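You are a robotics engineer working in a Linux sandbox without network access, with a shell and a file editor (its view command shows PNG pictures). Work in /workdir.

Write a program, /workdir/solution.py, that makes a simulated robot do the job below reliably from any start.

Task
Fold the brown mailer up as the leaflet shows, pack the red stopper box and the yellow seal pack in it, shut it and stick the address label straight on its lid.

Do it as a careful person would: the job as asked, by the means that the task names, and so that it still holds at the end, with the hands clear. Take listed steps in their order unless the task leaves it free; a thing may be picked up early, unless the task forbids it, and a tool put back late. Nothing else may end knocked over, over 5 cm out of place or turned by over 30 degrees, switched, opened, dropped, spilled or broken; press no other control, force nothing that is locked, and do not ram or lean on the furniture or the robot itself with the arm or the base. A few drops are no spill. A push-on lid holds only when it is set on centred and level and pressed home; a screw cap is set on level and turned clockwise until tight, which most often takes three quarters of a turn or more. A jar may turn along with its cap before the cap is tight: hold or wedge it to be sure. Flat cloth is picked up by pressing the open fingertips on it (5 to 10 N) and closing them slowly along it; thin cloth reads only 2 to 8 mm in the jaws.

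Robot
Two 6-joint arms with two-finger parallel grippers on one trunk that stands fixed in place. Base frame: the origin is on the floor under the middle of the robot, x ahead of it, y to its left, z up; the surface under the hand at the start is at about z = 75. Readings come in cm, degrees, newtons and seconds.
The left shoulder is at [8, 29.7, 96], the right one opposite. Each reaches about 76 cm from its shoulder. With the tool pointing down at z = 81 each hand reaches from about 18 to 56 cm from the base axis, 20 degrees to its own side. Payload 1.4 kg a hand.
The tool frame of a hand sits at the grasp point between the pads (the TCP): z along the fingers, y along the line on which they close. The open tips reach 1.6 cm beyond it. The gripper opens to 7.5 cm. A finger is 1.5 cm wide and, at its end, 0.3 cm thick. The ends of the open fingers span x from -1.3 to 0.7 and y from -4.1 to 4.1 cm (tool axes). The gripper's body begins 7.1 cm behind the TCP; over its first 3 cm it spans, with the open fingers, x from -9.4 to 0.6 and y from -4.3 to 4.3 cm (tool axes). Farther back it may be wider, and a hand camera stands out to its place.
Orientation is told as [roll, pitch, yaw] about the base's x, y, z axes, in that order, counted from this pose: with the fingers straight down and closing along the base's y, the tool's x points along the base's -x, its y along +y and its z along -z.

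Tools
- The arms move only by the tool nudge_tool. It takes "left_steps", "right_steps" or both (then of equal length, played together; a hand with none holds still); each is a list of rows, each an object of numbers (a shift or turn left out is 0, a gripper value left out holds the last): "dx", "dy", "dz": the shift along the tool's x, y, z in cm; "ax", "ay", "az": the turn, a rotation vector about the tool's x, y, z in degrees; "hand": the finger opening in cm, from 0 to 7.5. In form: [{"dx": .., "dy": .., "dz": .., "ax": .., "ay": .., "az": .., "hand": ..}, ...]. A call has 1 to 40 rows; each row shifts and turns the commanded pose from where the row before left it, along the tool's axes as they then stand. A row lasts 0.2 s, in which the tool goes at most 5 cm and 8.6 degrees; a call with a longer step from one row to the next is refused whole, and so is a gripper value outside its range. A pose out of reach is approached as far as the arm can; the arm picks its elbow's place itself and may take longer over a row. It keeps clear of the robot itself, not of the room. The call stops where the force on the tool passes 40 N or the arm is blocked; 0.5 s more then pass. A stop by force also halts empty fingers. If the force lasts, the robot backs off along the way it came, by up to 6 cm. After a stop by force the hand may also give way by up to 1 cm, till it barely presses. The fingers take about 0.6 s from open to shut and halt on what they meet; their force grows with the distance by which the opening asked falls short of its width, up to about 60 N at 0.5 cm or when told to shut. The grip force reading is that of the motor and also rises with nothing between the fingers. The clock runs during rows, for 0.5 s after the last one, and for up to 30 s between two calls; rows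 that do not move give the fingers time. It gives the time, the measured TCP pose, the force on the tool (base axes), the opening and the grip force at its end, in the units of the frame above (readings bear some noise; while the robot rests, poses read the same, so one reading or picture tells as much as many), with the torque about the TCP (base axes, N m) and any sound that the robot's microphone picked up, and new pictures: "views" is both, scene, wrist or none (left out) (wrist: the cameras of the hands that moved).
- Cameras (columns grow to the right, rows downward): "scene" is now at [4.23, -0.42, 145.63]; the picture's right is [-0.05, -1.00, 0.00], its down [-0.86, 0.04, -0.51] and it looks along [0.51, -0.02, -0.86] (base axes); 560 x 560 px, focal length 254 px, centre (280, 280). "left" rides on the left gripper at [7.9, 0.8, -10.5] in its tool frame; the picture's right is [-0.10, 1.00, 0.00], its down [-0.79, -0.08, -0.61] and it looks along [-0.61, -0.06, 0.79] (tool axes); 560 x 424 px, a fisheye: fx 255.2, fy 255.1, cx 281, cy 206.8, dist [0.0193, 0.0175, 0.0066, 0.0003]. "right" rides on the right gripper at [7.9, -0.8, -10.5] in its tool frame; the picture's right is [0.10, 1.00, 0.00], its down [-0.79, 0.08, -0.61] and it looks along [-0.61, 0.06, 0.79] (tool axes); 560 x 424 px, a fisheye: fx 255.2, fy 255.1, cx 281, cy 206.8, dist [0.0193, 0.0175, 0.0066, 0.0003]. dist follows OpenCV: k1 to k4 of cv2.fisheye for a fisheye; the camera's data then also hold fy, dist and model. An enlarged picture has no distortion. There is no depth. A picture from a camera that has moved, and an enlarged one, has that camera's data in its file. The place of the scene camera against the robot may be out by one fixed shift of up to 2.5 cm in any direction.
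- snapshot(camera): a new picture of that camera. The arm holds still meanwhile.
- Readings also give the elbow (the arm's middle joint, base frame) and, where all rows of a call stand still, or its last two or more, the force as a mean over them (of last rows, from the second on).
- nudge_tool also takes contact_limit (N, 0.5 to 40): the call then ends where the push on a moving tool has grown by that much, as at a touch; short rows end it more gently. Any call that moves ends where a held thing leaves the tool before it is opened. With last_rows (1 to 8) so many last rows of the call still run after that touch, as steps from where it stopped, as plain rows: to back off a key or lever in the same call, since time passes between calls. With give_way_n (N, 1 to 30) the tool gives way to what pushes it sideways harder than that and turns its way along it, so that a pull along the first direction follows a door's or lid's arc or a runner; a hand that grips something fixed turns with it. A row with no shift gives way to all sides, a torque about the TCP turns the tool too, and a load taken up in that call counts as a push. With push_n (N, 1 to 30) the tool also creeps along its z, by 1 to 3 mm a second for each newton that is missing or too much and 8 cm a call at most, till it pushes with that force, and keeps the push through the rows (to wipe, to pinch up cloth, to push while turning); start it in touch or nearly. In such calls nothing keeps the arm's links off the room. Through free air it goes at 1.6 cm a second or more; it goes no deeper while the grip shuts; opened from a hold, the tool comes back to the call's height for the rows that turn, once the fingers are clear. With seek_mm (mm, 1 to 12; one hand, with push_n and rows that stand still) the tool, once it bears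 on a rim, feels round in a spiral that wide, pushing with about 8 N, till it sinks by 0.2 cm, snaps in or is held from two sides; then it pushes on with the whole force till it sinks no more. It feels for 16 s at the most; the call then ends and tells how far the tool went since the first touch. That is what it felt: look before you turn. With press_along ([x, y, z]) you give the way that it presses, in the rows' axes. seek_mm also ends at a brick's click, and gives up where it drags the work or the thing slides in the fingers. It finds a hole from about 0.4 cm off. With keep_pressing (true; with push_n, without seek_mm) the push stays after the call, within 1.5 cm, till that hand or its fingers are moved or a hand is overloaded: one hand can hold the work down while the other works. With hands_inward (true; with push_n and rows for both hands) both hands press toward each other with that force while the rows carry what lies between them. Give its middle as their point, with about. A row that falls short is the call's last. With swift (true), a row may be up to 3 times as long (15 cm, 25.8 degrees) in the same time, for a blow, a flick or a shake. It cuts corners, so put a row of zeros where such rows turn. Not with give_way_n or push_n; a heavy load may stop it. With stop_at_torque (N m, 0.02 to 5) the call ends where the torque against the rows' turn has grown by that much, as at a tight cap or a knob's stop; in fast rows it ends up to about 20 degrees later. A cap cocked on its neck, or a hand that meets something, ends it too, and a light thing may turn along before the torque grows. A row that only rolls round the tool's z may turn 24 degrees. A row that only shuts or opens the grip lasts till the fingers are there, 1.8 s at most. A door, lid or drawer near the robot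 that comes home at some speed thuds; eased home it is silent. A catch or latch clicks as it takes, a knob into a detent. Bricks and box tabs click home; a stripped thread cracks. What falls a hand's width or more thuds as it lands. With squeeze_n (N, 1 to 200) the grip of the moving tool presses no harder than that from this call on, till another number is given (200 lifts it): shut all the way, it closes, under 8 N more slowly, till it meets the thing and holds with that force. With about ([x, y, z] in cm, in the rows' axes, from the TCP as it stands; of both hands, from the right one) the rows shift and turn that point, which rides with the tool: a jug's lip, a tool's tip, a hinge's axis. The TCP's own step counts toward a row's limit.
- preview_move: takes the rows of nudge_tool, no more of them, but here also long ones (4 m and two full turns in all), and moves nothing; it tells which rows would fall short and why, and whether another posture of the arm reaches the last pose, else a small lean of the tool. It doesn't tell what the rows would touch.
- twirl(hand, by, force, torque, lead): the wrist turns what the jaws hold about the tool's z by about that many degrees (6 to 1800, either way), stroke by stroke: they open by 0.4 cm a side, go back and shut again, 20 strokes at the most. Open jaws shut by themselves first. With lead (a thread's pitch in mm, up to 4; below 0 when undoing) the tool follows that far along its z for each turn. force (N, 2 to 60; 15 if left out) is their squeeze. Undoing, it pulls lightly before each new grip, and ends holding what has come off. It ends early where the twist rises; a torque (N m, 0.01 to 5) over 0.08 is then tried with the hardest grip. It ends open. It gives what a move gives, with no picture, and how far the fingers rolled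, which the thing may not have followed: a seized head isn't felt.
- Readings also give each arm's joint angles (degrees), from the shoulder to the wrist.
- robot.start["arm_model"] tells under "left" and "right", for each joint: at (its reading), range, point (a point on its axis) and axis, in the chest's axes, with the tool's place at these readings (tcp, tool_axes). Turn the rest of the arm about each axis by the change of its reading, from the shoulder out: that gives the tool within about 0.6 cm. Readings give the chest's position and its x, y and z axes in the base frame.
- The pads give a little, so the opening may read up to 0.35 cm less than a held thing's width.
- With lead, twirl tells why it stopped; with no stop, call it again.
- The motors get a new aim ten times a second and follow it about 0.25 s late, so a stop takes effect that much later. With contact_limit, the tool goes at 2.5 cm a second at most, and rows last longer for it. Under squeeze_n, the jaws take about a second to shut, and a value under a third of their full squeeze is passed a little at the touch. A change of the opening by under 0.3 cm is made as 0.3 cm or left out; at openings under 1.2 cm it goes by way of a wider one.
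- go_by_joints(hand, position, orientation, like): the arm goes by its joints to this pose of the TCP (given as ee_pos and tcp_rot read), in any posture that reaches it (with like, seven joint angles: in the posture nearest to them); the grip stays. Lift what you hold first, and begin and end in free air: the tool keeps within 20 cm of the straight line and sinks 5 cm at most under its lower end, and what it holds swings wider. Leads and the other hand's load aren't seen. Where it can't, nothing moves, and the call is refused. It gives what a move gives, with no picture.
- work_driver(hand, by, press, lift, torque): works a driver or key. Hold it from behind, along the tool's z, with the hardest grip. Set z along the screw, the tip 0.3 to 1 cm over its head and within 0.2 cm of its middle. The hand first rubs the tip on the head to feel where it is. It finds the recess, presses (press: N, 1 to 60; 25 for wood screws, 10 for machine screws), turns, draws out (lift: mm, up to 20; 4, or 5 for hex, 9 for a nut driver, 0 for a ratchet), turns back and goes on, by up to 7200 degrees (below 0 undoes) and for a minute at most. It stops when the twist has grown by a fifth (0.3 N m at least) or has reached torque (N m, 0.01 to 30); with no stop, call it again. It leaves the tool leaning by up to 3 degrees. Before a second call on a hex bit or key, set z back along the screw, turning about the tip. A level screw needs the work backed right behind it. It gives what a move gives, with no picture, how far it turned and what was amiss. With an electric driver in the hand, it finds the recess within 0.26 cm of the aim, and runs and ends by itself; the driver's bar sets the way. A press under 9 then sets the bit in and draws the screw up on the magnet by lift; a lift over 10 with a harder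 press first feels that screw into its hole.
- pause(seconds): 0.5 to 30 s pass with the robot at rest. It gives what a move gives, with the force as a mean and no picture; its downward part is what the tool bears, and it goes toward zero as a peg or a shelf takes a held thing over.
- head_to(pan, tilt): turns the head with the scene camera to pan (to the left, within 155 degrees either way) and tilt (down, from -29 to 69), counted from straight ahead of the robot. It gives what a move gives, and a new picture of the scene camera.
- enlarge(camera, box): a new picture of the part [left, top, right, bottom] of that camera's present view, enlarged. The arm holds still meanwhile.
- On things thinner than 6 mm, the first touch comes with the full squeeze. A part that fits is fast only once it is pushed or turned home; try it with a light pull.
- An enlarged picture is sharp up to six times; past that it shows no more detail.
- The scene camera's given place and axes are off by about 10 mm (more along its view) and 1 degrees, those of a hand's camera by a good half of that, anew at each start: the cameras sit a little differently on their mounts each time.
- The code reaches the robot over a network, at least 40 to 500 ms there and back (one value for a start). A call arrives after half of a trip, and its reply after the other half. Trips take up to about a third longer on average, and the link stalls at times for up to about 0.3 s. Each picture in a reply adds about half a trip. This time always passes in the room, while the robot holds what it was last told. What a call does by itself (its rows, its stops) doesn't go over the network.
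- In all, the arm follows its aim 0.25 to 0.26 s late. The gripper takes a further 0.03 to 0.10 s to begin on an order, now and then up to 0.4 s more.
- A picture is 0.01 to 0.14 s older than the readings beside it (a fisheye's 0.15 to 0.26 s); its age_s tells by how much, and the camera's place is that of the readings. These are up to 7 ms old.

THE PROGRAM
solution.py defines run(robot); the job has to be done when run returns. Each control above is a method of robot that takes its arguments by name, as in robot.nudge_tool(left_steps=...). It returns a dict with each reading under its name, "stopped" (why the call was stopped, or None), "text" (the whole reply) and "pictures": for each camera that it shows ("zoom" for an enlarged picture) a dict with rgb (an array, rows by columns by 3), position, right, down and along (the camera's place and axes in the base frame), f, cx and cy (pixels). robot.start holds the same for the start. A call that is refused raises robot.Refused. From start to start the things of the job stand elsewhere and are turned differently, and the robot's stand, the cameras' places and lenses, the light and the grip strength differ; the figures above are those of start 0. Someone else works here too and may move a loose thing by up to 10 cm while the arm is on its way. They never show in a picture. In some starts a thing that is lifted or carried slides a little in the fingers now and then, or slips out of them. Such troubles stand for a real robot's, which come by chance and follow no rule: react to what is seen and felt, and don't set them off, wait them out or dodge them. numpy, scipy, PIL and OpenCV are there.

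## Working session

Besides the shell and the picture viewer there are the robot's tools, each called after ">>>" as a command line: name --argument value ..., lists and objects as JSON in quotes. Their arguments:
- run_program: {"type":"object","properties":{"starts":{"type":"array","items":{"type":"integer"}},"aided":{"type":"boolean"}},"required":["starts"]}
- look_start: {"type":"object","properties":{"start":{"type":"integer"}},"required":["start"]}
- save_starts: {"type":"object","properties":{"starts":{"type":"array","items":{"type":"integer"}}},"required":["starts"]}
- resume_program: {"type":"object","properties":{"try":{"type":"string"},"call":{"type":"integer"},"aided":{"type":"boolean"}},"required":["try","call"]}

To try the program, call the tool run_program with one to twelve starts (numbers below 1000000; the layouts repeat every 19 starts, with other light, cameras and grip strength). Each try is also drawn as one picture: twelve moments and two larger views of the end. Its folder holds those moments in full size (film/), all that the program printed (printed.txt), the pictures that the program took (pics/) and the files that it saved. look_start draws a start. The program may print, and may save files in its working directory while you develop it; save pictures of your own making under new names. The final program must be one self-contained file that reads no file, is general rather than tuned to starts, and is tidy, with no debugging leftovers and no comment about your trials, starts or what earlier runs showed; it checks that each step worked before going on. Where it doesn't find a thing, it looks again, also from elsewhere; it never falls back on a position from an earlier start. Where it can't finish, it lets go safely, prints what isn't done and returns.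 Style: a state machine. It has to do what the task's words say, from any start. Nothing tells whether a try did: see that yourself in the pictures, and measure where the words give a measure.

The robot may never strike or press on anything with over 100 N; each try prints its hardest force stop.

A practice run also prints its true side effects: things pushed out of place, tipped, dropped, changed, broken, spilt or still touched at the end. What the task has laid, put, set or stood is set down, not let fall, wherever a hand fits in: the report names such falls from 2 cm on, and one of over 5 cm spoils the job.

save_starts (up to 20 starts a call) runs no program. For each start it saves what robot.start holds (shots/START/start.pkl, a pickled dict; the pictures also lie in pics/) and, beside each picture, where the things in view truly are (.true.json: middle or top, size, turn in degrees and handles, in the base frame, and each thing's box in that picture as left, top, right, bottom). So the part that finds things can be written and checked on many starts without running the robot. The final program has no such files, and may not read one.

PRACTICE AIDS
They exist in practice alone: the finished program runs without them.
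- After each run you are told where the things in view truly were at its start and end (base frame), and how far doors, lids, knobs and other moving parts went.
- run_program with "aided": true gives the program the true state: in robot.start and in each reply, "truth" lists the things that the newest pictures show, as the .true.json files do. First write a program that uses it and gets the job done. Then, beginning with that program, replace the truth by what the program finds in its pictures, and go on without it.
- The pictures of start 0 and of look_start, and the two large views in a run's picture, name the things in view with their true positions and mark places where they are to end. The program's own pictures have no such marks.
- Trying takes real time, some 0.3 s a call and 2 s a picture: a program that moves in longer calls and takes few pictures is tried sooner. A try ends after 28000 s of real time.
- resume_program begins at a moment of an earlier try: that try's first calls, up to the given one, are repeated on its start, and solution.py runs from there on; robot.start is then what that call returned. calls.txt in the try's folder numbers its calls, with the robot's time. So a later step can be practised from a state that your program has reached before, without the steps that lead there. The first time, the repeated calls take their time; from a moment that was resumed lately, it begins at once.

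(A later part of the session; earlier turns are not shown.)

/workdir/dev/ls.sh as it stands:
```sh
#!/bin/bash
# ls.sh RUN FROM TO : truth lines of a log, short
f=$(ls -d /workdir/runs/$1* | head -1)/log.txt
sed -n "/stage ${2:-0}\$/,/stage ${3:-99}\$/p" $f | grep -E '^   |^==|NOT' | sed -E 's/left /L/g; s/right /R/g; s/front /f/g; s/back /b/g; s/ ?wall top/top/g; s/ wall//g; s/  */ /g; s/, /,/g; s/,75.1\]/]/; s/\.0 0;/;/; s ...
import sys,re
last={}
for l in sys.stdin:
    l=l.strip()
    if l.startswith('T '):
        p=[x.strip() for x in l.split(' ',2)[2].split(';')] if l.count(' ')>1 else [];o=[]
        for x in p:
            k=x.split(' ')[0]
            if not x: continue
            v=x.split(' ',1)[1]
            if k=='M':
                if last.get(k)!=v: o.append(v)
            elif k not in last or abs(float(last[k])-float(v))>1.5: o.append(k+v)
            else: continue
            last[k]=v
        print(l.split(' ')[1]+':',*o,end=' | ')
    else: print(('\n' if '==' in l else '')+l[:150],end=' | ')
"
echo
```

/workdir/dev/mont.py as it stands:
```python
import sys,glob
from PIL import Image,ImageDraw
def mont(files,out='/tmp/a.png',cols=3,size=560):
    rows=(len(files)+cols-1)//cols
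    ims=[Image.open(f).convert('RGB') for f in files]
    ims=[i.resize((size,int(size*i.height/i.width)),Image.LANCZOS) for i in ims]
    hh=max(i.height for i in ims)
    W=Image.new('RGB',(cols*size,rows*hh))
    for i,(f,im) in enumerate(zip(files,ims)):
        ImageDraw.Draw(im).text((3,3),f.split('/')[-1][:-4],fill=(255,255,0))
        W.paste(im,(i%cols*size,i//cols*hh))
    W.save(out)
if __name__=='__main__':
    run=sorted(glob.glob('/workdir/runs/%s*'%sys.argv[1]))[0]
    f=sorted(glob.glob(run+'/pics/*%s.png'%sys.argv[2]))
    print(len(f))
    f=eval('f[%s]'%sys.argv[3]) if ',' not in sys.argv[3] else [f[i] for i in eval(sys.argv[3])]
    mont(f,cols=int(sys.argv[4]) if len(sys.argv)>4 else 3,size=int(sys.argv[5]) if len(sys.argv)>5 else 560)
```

View /tmp/a.png

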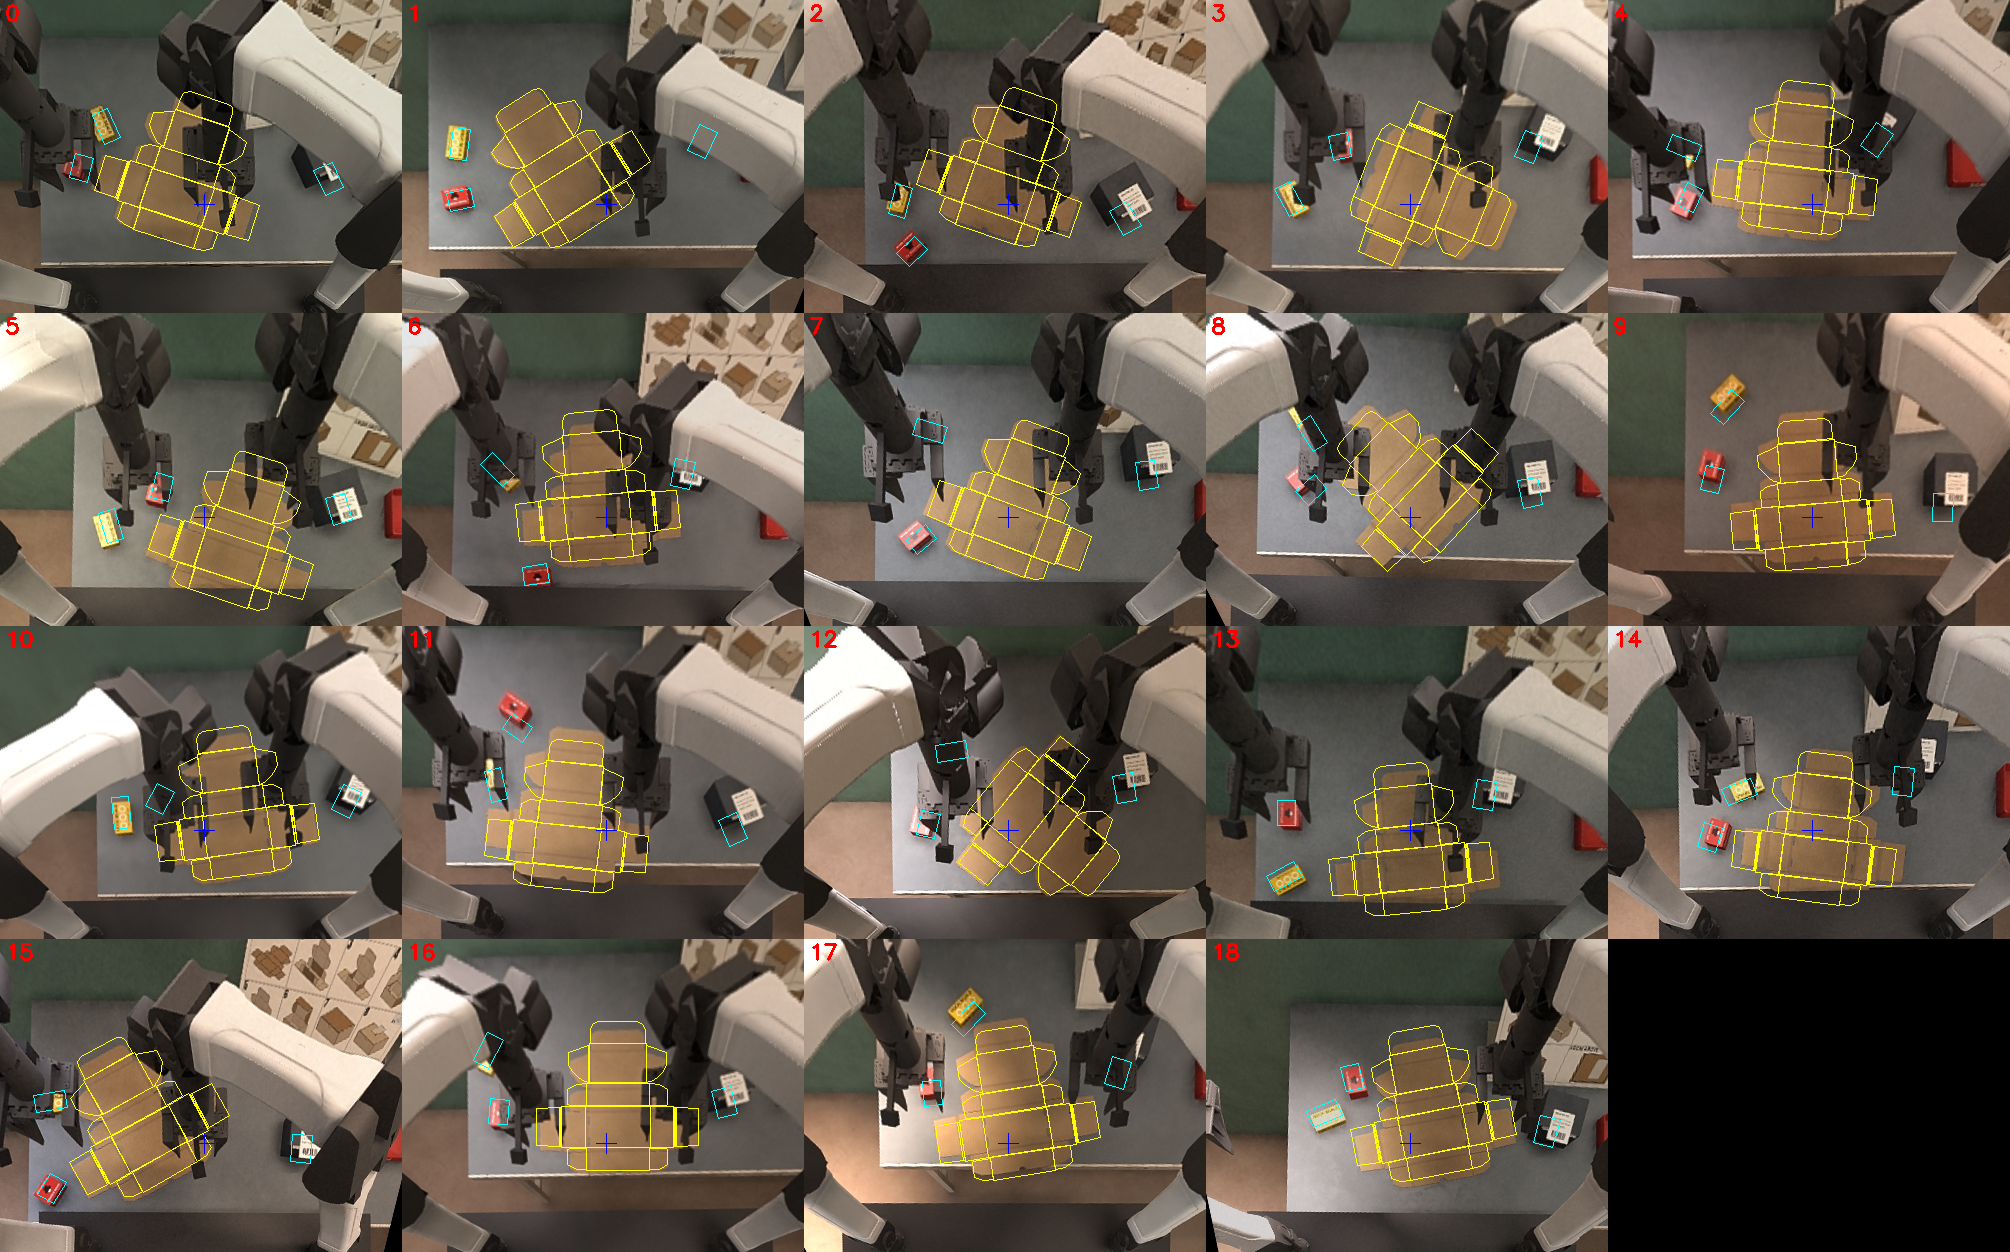

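```bash
cd /workdir/dev; ./ls.sh 028_start9 5 | cut -c1-900; ./ls.sh 028_start28 5 6.5 | cut -c1-700; sed -n '/stage 6$/,$p' ../runs/028_start9/log.txt | grep -v "^   T" | cut -c1-150 | head -16; head -12 ../runs/028_start66/log.txt | grep -v "^   T"| cut -c1-150;  head -12 ../runs/028_start28/log.txt | grep -v "^   T"| cut -c1-150; python mont.py 028_start9 zoom 26,27,28,34,35,36,37,38,39,40 5 310
```

```text
== stage 5 | 93: [38.8,1.3,75.3] -95.0 1 Rbear88 Linner6 Rfear83 Router2 Ltop7 bwall89 Louter11 fwall87 | 95: [38.7,0.0,75.4] -93.0 1 Rbear93 Louter89 Ltop94 Linner53 Lfear89 Lbear90 | !! STOPPED 96 stopped in row 2 (Lhand): the held thing Lthe tool; the comman [] | 99: [39.5,-0.4,75.2] -96.0 1 Rbear91 Linner110 Ltop70 | 101: Linner108 Ltop72 | !! 102 heard click,click | 103: [39.6,-0.3,75.2] -97 Linner100 Ltop80 | 105: Linner90 Rbear89 Ltop89 | 107: | 
== stage 6 | 111: [43.2,7.1,75.4] -102.0 1 Linner92 Lwing9 | 113: [43.5,7.1,75.3] -89.0 1 | 119: [43.6,7.4,75.5] -88.0 1 Rinner7 Rtop8 Router16 | 121: [43.7,8.0,75.4] -88.0 2 Rinner5 Router90 Rfear90 | 124: [44.3,8.3,75.5] -86.0 2 Rinner-6 Rtop11 Rbear91 | 126: [44.3,8.4,75.5] -86.0 2 | !! STOPPED 127 stopped in row 17 (Rhand): the force on the tool passed its limit [] | 128: [44.5,8.4,75.5] -86.0 2 Rinner1 Rtop9 Router86 | 130: Router88 | 132: Rinner-1 | 134: | !! STOPPED 135 stopped in row 24 (Rhand): the force on the tool passed its limit [] | 136: [44.6,8.5,75.5] -86.0 2 Rinner2 Router86 | 138: Router89 | 140: [44.7,8.5,75.5] -86.0 2 Rinner-1 Rtop7 | 142: | !! STOPPED 143 stopped in row 24 (Rhand): the force on the tool passed its limit [] | 144: [44.7,8.6,75.5] -86.0 2 Rinner3 Rtop10 Router85 | 146: [44.8,8.6,75.5] -85.0 2 Rtop8 Router90 | 148: Rinner-1 | 150: Rinner1 Router85 | 152

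== stage 5 | 93: [39.0,1.4,75.3] -94.0 1 Rbear90 Linner6 Rfear83 Router1 Ltop7 bwall88 Louter12 fwall86 | 95: [38.1,0.3] -88 Rbear96 Ltop98 Linner18 Louter90 Lfear90 Lbear90 | 98: [38.2,0.2,75.2] -89 Linner108 Ltop72 | 100: Ltop74 | 102: [38.1,0.2] -89 Linner102 Ltop78 | !! 103 heard click,click | 104: Linner96 Ltop84 | 106: Linner88 Ltop91 | 108: [38.1,0.1,75.2] -88 | 
== stage 6 | 112: [42.9,6.9,75.3] -94.0 1 Linner91 Ltop89 fwall88 Rbear90 | 114: [43.6,7.3,75.3] -89.0 1 Lwing1 | 120: [43.5,7.8,75.3] -88.0 1 Rinner6 Rtop6 Router12 | 122: [43.7,8.3,75.3] -88.0 1 Rinner11 Rtop99 Rfear90 Router90 | 125: [43.9,8.5,75.4] -87.0 1 Rinner108 Rtop72 | 127: | !! 128 heard click,click | 129: Rinner100 Rtop80 | 131: Rinner92 Rtop88 | 133: [43.9,8.4,75.4] -87.0 1 Rinner90 | 138: [43.9,8.3] -87 | 
== stage 6.5 | 
== stage 6
108 left t 208.9 at [39.96  8.95 79.11] err [ 0.04 -0.28 -0.25] [-1.1  0.1  1.2] F [-0.2, 0.2, 1.3] o 0.92 room 53
109 right t 211.1 at [ 41.44 -10.18  89.24] err [ 0.77 -0.27  1.91] [ 2.6 -4.7 -2.4] F [0.1, -1.3, -1.0] o 3.0 room 46
110 left t 213.7 at [44.02 16.22 79.3 ] err [-0.3  -0.31 -0.06] [-0.5  0.4 -0.5] F [-3.5, -0.1, -0.7] o 0.88 room 53
112 left t 215.2 at [42.3  15.95 79.2 ] err [-0.   -0.47 -0.16] [-1.1  0.4 -1.4] F [1.4, -1.5, -0.9] o 0.88 room 51
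114 right t 216.9 at [41.7  -9.47 89.6 ] err [ 0.72 -0.28  2.24] [ 2.8 -5.3 -2.6] F [-2.3, -1.2, -0.6] o 0.0 room 57
115 right t 219.3 at [ 43.66 -21.05  86.12] err [ 0.59 -0.14  1.94] [ 2.5 -5.2 -2.8] F [-0.7, 1.1, 0.7] o 0.0 room 46
116 left t 220.8 at [42.08 17.19 79.06] err [-0.21 -0.15 -0.3 ] [ 0.6  0.6 -0.8] F [-2.7, -0.6, 2.8] o 0.88 room 45
117 right t 222.8 at [ 44.46 -16.94  80.96] err [ 1.47 -0.63  1.78] [ 1.9 -4.9 -3. ] F [1.5, -2.8, -0.3] o 0.0 room 50
118 left t 224.2 at [42.2  16.23 79.44] err [-0.1  -0.19  0.08] [-1.   0.4 -0.5] F [-0.3, 0.8, -0.3] o 0.88 room 51
120 right t 230.6 at [43.58  0.37 84.81] err [ 1.57 -1.85  3.41] [-0.4 -4.8 -3.6] F [-4.4, -5.7, 5.9] o 5.42 room 71
122 right t 232.8 at [44.2   0.31 84.35] err [ 0.69 -0.9   7.27] [ 0.1 -3.2 -3.1] F [-12.2, -5.1, 22.9] o 4.56 room 63
123 right t 235.4 at [45.64 -1.64 85.25] err [ 1.09 -0.16  7.09] [-1.6 -5.3  2. ] F [-11.5, -4.9, 21.9] o 0.3 room 62
125 right t 236.4 at [45.68 -1.64 85.24] err [ 1.13 -0.16  7.08] [-1.5 -5.4  1.9] F [-9.6, -4.9, 20.9] o 0.3 room 62
   !! STOPPED 127 stopped in row 17 (right hand): the force on the tool passed its limit []
127 right t 240.5 at [45.9  -2.14 85.43] err [0. 0. 0.] [0. 0. 0.] F [-0.3, -0.8, 1.9] o 0.26 room 60
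== stage 0
2 left t 3.5 at [30.06 26.94 93.08] err [ 0.06 -0.06  0.08] [-0.3 -0.1 -0.1] F [0.9, 0.1, 0.3] o 0.0 room 24
3 right t 6.6 at [44.9  -5.18 78.44] err [0.13 0.08 0.4 ] [-0.3 -0.4 -0.1] F [1.9, 0.1, 0.1] o 0.0 room 45
4 right t 9.8 at [44.65 -5.53 76.6 ] err [2.24 2.44 4.52] [ 6.5 -4.2 -0.4] F [-0.2, 0.4, 14.4] o 0.0 room 47
5 left t 12.7 at [43.4  13.52 78.55] err [0.27 0.07 0.21] [ 0.2 -0.4 -0.1] F [-0.5, 0.0, 0.9] o 7.51 room 49
6 left t 16.2 at [43.12 11.64 77.25] err [-0.61  2.2   0.15] [4.1 1.9 0.7] F [0.8, 2.4, 2.9] o 7.51 room 50
7 left t 18.4 at [44.13  7.47 78.63] err [0.04 0.25 0.07] [-0.2  0.3 -0.3] F [-3.2, 3.1, -1.1] o 7.51 room 25
8 left t 21.2 at [42.82 18.08 77.65] err [0.09 0.   0.14] [ 0.3 -0.1  0. ] F [0.5, 0.6, 1.8] o 0.0 room 54
10 left t 27.6 at [43.49  6.56 76.97] err [ 0.11 -0.07  0.46] [-0.7 -0.4 -0.2] F [0.4, 0.7, 2.2] o 0.0 room 43
== stage 0
2 left t 3.7 at [29.97 27.03 93.02] err [-0.03  0.03  0.02] [-0.1  0.1  0. ] F [1.5, -0.2, 1.4] o 0.0 room 24
3 right t 6.5 at [44.76 -5.37 78.52] err [-0.01 -0.11  0.48] [-0.  -0.3 -0.2] F [1.5, 0.9, 0.8] o 0.0 room 45
4 right t 9.8 at [44.74 -5.59 76.61] err [2.33 2.38 4.53] [ 6.7 -4.2 -0.5] F [0.7, 1.0, 15.6] o 0.0 room 47
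5 left t 12.6 at [43.31 13.53 78.67] err [0.18 0.08 0.33] [ 0.1 -0.3 -0.2] F [0.9, -0.9, 0.5] o 7.44 room 48
6 left t 16.0 at [43.02 11.62 77.21] err [-0.71  2.18  0.11] [4.4 2.2 0.5] F [-3.2, 4.7, 2.2] o 7.48 room 50
7 left t 18.4 at [43.08  9.63 79.17] err [-1.01  2.41  0.61] [ 4.7  2.7 -0.3] F [-5.6, 6.3, 2.6] o 7.48 room 20
8 left t 21.2 at [42.99 17.95 77.67] err [ 0.26 -0.13  0.16] [ 0.1 -0.3  0.2] F [0.9, 0.0, 1.3] o 0.0 room 54
10 left t 27.6 at [43.92  6.29 77.51] err [ 0.54 -0.34  1.  ] [-1.8 -1.2  0.2] F [2.9, -1.2, 2.4] o 0.0 room 44
55
```

View /tmp/a.png

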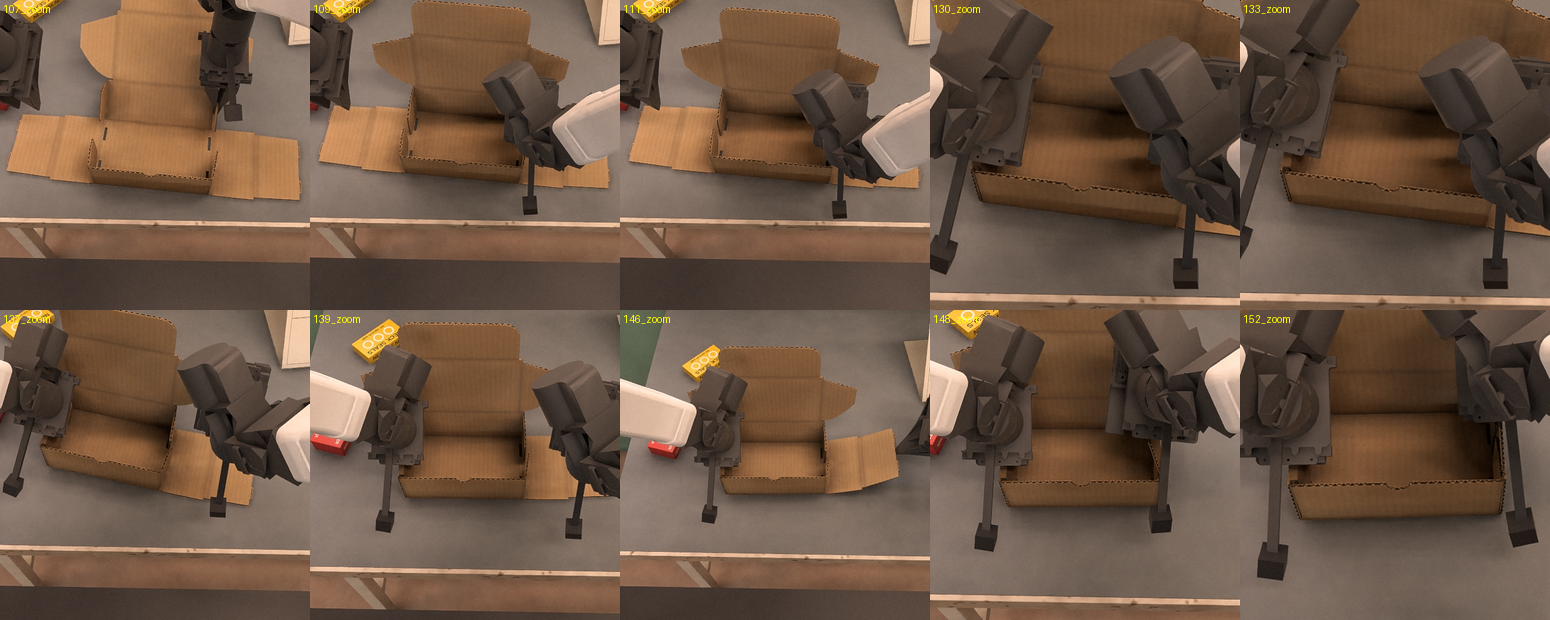

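```bash
cd /workdir/dev; ls -la; wc -l core.py vis.py vt.py f2.py exp0.py sim.py; cat core.py
```

```text
total 2012
drwxr-xr-x 2 agent agent    4096 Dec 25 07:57 .
drwxr-xr-x 8 agent agent    4096 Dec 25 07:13 ..
-rw-r--r-- 1 agent agent 1739762 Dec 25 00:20 blank.png
-rw-r--r-- 1 agent agent   10893 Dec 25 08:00 core.py
-rw-r--r-- 1 agent agent    2595 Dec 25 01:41 dry.py
-rw-r--r-- 1 agent agent     467 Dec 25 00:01 e1.py
-rw-r--r-- 1 agent agent    2052 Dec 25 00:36 e2.py
-rw-r--r-- 1 agent agent    3151 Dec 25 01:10 e3.py
-rw-r--r-- 1 agent agent    1939 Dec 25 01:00 e4.py
-rw-r--r-- 1 agent agent    5212 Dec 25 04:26 exp0.py
-rw-r--r-- 1 agent agent   10290 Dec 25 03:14 f1.py
-rw-r--r-- 1 agent agent   20901 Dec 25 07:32 f2.py
-rw-r--r-- 1 agent agent   20615 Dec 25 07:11 f2_corner.py
-rw-r--r-- 1 agent agent   20901 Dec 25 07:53 f2_run31.py
-rw-r--r-- 1 agent agent   20621 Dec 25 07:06 f2_twohand.py
-rw-r--r-- 1 agent agent    3067 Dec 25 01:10 fitg.py
-rw-r--r-- 1 agent agent    1194 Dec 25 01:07 fitg2.py
-rw-r--r-- 1 agent agent    1135 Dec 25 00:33 fitk.py
-rwxr-xr-x 1 agent agent     104 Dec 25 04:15 flt.sh
-rw-r--r-- 1 agent agent      84 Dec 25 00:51 fp.py
-rw-r--r-- 1 agent agent    7457 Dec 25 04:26 geom.py
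-rw-r--r-- 1 agent agent    2535 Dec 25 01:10 guard.py
-rw-r--r-- 1 agent agent     308 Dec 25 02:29 lay.py
-rwxr-xr-x 1 agent agent     236 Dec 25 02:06 lg.sh
-rwxr-xr-x 1 agent agent     985 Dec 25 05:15 ls.sh
-rwxr-xr-x 1 agent agent     593 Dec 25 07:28 mc.sh
-rw-r--r-- 1 agent agent     416 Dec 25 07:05 mcs.py
-rw-r--r-- 1 agent agent    1002 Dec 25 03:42 mk.py
-rw-r--r-- 1 agent agent     900 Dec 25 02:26 mont.py
-rw-r--r-- 1 agent agent     817 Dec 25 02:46 rd.py
-rw-r--r-- 1 agent agent     618 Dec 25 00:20 rect.py
-rwxr-xr-x 1 agent agent     207 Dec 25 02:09 sh.sh
-rw-r--r-- 1 agent agent     180 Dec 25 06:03 sh2.sh
-rw-r--r-- 1 agent agent   13861 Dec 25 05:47 sim.py
-rwxr-xr-x 1 agent agent     178 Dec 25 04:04 t.sh
-rw-r--r-- 1 agent agent     310 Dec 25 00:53 t3.py
-rw-r--r-- 1 agent agent    1919 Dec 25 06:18 t4.py
-rw-r--r-- 1 agent agent     489 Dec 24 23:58 t_kin.py
-rw-r--r-- 1 agent agent    1118 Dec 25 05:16 tabs.py
-rw-r--r-- 1 agent agent    1376 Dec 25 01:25 top.py
-rw-r--r-- 1 agent agent   11491 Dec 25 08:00 vis.py
-rw-r--r-- 1 agent agent    3418 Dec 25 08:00 vt.py
-rw-r--r-- 1 agent agent    1221 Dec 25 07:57 vtest.py
-rw-r--r-- 1 agent agent    1706 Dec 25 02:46 x1.py
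-rw-r--r-- 1 agent agent    1875 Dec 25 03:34 x2.py
-rw-r--r-- 1 agent agent     310 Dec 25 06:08 x3.py
  260 core.py
  219 vis.py
   57 vt.py
  310 f2.py
   90 exp0.py
  159 sim.py
 1095 total
import numpy as np
import cv2
from scipy.spatial.transform import Rotation
from scipy.optimize import least_squares
from scipy import ndimage
from scipy.spatial import cKDTree
from scipy.spatial.distance import cdist

SIDE = {"left": 1, "right": -1}
OTHER = {"left": "right", "right": "left"}
DOWN = np.diag([-1.0, 1.0, -1.0])
EX, EY, EZ = np.eye(3)


def vec(*a):
    return np.array(a, float)


def unit(v):
    return np.asarray(v, float) / np.linalg.norm(v)


def turn(axis, degrees):
    return cv2.Rodrigues(np.asarray(axis, float) * np.radians(degrees))[0]


def rotvec(R):
    return Rotation.from_matrix(R).as_rotvec(degrees=True)


def from_rotvec(v):
    return Rotation.from_rotvec(v, degrees=True).as_matrix()


def from_rpy(rpy):
    return Rotation.from_euler("xyz", rpy, degrees=True).as_matrix() @ DOWN


def to_rpy(R):
    return Rotation.from_matrix(R @ DOWN).as_euler("xyz", degrees=True)


def wrap(a):
    return (a + 180.0) % 360.0 - 180.0


def axes(z, x):
    """Tool axes with the fingers along z and the tool's x as near to x as can be."""
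    z = unit(z)
    x = unit(np.asarray(x, float) - z * np.dot(x, z))
    return np.column_stack([x, np.cross(z, x), z])


JOINT_LOW = vec(-148, -88, 2, -88, 2, -118)
JOINT_HIGH = vec(173, 118, 175, 88, 178, 118)


def joints_for(hand, p, R):
    """Joint angles that put the TCP at p with axes R, and the least room (degrees) to a limit."""
    s = SIDE[hand]
    w = p - 16.63 * R[:, 2] - 4.4 * R[:, 0] - vec(6, 30 * s, 96)
    az = np.arctan2(w[1], w[0])
    radial, lateral = vec(np.cos(az), np.sin(az), 0), vec(-np.sin(az), np.cos(az), 0)
    z = R[:, 2]
    q6 = np.arccos(np.clip(-s * z @ lateral, -1, 1))
    pitch = np.arctan2(z @ radial, z[2]) % (2 * np.pi)
    x0 = radial * np.cos(pitch) - EZ * np.sin(pitch)
    q7 = s * np.arctan2(-np.cross(x0, R[:, 0]) @ z, x0 @ R[:, 0])
    r, h = w @ radial - 2 - 7.4 * np.sin(pitch), w[2] - 7.4 * np.cos(pitch)
    upper, fore, bend = 26.4, np.hypot(24.5, 6), np.arctan2(6, 24.5)
    d = np.hypot(r, h)
    c = (d * d - upper ** 2 - fore ** 2) / (2 * upper * fore)
    elbow = np.arccos(np.clip(c, -1, 1))
    q2 = np.arctan2(r, h) - np.arctan2(fore * np.sin(elbow), upper + fore * np.cos(elbow))
    q4 = elbow + bend
    q = np.degrees([-s * az, q2, q4, pitch - q2 - q4, q6, q7])
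    room = min((q - JOINT_LOW).min(), (JOINT_HIGH - q).min(), (upper + fore - d) * 10)
    return q, room


def chain(hand, q):
    """Points on and axes of the six joints, and the TCP's place and axes."""
    s = SIDE[hand]
    steps = (vec(6, 30 * s, 96), vec(2, 0, 0), vec(0, 0, 26.4), vec(-6, 0, 24.5), vec(0, 0, 7.4), vec(0, 0, 0))
    hinges = (-s * EZ, EY, EY, EY, -s * EX, EY)
    p, R, points, dirs = np.zeros(3), np.eye(3), [], []
    for step, hinge, angle in zip(steps, hinges, q):
        p = p + R @ step
        points.append(p)
        dirs.append(R @ hinge)
        R = R @ turn(hinge, angle)
    return np.array(points), np.array(dirs), p + R @ vec(4.4, -16.63 * s, 0), R @ axes(-s * EY, EX)


STIFFNESS = vec(80, 80, 80, 10, 10, 10)


def pushing(hand, p, R, force, point):
    """The pose to ask for, so that the soft arm stands at (p, R) and pushes with force at point."""
    q, _ = joints_for(hand, p, R)
    points, dirs, p0, R0 = chain(hand, q)
    torque = np.cross(dirs, (point - points) / 100) @ force
    _, _, p1, R1 = chain(hand, q + np.degrees(torque / STIFFNESS))
    return p + p1 - p0, R1 @ R0.T @ R


TABLE = 75.0
CARD = 0.25
TIP = vec(0, 0, 1.6)


def rectangle(u0, u1, v0, v1):
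    return [(u0, v0), (u1, v0), (u1, v1), (u0, v1)]


def cut_out():
    """The blank's panels: parent, a point on the crease, its axis and the outline (u to the lid, v to the left)."""
    tuck = [(25.24, 8.25), (29.6, 8.25), (31.15, 7.6), (31.8, 6.05)]
    ear = [(6.45, 9.48), (6.45, 14.75), (6.8, 15.1), (11.4, 15.1), (12.8, 12.65), (13, 9.48)]
    wing = [(13.5, 8.7), (14.1, 10.7), (15.3, 12.2), (16.9, 13.7), (18.6, 14.85), (22.4, 14.85), (24.55, 8.7)]
    panels = {
        "base": (None, (0, 0), EX, rectangle(-6.15, 6.15, -9.83, 9.83)),
        "front wall": ("base", (-6.15, 0), EY, rectangle(-13.15, -6.15, -9.48, 9.48)),
        "back wall": ("base", (6.15, 0), -EY, rectangle(6.15, 13.23, -9.48, 9.48)),
        "lid": ("back wall", (13.23, 0), -EY, rectangle(13.23, 25.24, -8.7, 8.7)),
        "tuck flap": ("lid", (25.24, 0), -EY, tuck + [(u, -v) for u, v in tuck[::-1]]),
    }
    for hand, s in SIDE.items():
        for name, parent, v0, outline in (
                ("front ear", "front wall", 9.48, [(-u, v) for u, v in ear]),
                ("back ear", "back wall", 9.48, ear),
                ("lid wing", "lid", 8.7, wing),
                ("outer wall", "base", 9.83, rectangle(-6.27, 6.27, 9.83, 16.92)),
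                ("wall top", hand + " outer wall", 16.92, rectangle(-5.85, 5.85, 16.92, 17.6)),
                ("inner wall", hand + " wall top", 17.6, [(-5.85, 17.6), (5.85, 17.6), (5.55, 24.35), (-5.55, 24.35)])):
            panels[f"{hand} {name}"] = (parent, (0, s * v0), s * EX, [(u, s * v) for u, v in outline])
    return {name: (parent, vec(*point, 0), axis, np.c_[outline, np.zeros(len(outline))])
            for name, (parent, point, axis, outline) in panels.items()}


PANELS = cut_out()


def fill(outline, step=1.2):
    """Points all over a flat outline."""
    low, high = outline.min(0), outline.max(0)
    grid = [(u, v, 0) for u in np.arange(low[0], high[0], step) for v in np.arange(low[1], high[1], step)]
    shape = outline[:, :2].astype(np.float32)
    inside = [p for p in grid if cv2.pointPolygonTest(shape, (float(p[0]), float(p[1])), False) > 0]
    rim = [np.linspace(a, b, int(np.linalg.norm(b - a) / step) + 2) for a, b in zip(outline, np.roll(outline, -1, 0))]
    return np.vstack([np.reshape(inside, (-1, 3))] + rim)


FILLED = {name: fill(panel[3]) for name, panel in PANELS.items()}


def placements(origin, M, angles):
    """For each panel, the turn and shift that take it from the flat blank into the room."""
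    placed = {"base": (M, origin + M[:, 2] * CARD / 2)}
    for name, (parent, point, axis, _) in list(PANELS.items())[1:]:
        R, t = placed[parent]
        bend = turn(axis, angles.get(name, 0))
        placed[name] = (R @ bend, t + R @ (point - bend @ point))
    return placed


def block_points(centre, yaw, size):
    """Points on the top and the sides of a block that stands on the table."""
    a, b, height = size
    top = fill(np.c_[rectangle(-a / 2, a / 2, -b / 2, b / 2), np.zeros(4)], 1.5)
    rim = top[(np.abs(top[:, 0]) > a / 2 - 0.01) | (np.abs(top[:, 1]) > b / 2 - 0.01)]
    points = np.vstack([top + EZ * height] + [rim + EZ * z for z in np.arange(1, height - 0.5, 1.5)])
    return points @ turn(EZ, yaw).T + vec(*centre[:2], TABLE)


def hand_balls(opening):
    """Balls (x, y, z, radius in tool axes) that cover the fingers, the body and the camera."""
    balls = []
    for s in (1, -1):
        for z, thick in ((1.2, 0.3), (0, 0.6), (-1.5, 0.9), (-3.2, 1.6), (-5, 2.4), (-7, 2.8)):
            radius = max(0.5, thick / 2)
            for x in np.linspace(0.6 - radius, z - 2.2 + radius, int((2.8 - z) / (1.6 * radius)) + 1):
                balls.append((x, s * (opening + thick) / 2, z, radius))
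    balls += [(x, y, -9, 1.9) for x in np.linspace(-7.8, -1, 4) for y in (-2.8, 0, 2.8)]
    balls += [(-4.4, 0, z, 3.3) for z in (-12, -15)]
    balls += [(2, 0, -11, 1), (4, 0, -11, 1), (6, 0, -11, 1), (8.8, 0, -11.6, 2.6)]
    return np.array(balls)


def arm_balls(hand, q, opening):
    """Centres and radii of balls that cover the hand, the wrist and the arm, in this order."""
    points, _, p, R = chain(hand, q)
    balls = hand_balls(opening)
    links = [np.linspace(points[5], points[3], 3), np.linspace(points[3], points[2], 7)[1:],
             np.linspace(points[2], points[1], 7)[1:]]
    centres = np.vstack([p + balls[:, :3] @ R.T] + links)
    return centres, np.r_[balls[:, 3], [3.8] * 3, [3.7] * 12]


def own_room(centres, radii, hand):
    """How far an arm's balls keep from the robot's deck, its shoulder and its own upper arm."""
    moving, size = centres[:-6], radii[:-6]
    dx, dz = moving[:, 0] - 13.5, moving[:, 2] - 84
    deck = np.hypot(np.maximum(dx, 0), np.maximum(dz, 0)) + np.minimum(np.maximum(dx, dz), 0) - size
    fixed = np.vstack([centres[-6:], vec(6, 30 * SIDE[hand], 88)])
    arm = cdist(moving[:-6], fixed).min(1) - size[:-6] - 3.7
    return min(deck.min() - 2.5, arm.min() - 1)


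class Obstacles:
    """What one arm has to keep clear of."""

    def __init__(self, hand, points, other_arm):
        self.hand, self.tree, self.other_arm = hand, cKDTree(points), other_arm

    def room(self, q, opening):
        centres, radii = arm_balls(self.hand, q, opening)
        things = (self.tree.query(centres, distance_upper_bound=12)[0] - radii).min()
        table = (centres[:, 2] - radii).min() - TABLE
        others, sizes = self.other_arm
        arms = (cdist(centres, others) - radii[:, None] - sizes).min() - 1.5
        return min(things, table, arms, own_room(centres, radii, self.hand), 8)

    def route(self, start, goal, opening, want=3.0):
        """Joint angles to pass on the way from start to goal, and by how much the route is too tight."""
        ends = [(q, chain(self.hand, q), self.room(q, opening)) for q in (start, goal)]

        def pinch(a, b, give_up):
            worst = 0
            steps = np.linspace(a, b, int(np.abs(b - a).max() / 4) + 3)
            for q in steps[np.argsort(np.abs(np.linspace(-1, 1, len(steps))))]:
                need = min([want] + [room - 0.3 + np.abs(q - end).max() / 12 for end, _, room in ends])
                worst = max(worst, need - self.room(q, opening))
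                if worst >= give_up:
                    break
            return worst

        best, least = [start, goal], pinch(start, goal, np.inf)
        chance = np.random.default_rng(0)
        for attempt in range(150):
            if least <= 0:
                break
            spread = 4 + attempt / 8
            vias = []
            for _, (_, _, p, R), _ in ends:
                shift = chance.normal(0, spread / 2, 3) + vec(0, SIDE[self.hand] * 0.4, 0.7) * spread
                q, room = joints_for(self.hand, p + shift - R[:, 2] * chance.uniform(0, spread), R)
                if room > 4 and chance.random() < 0.75:
                    vias.append(q)
            if len(vias) < 2 and attempt % 2:
                middle = np.mean([start, goal], 0) + chance.normal(0, 2 * spread, 6)
                vias = [np.clip(middle, JOINT_LOW + 8, JOINT_HIGH - 8)]
            route, worst = [start] + vias + [goal], 0
            for a, b in zip(route, route[1:]):
                worst = max(worst, pinch(a, b, least))
                if worst >= least:
                    break
            else:
                best, least = route, worst
        return best, least
```

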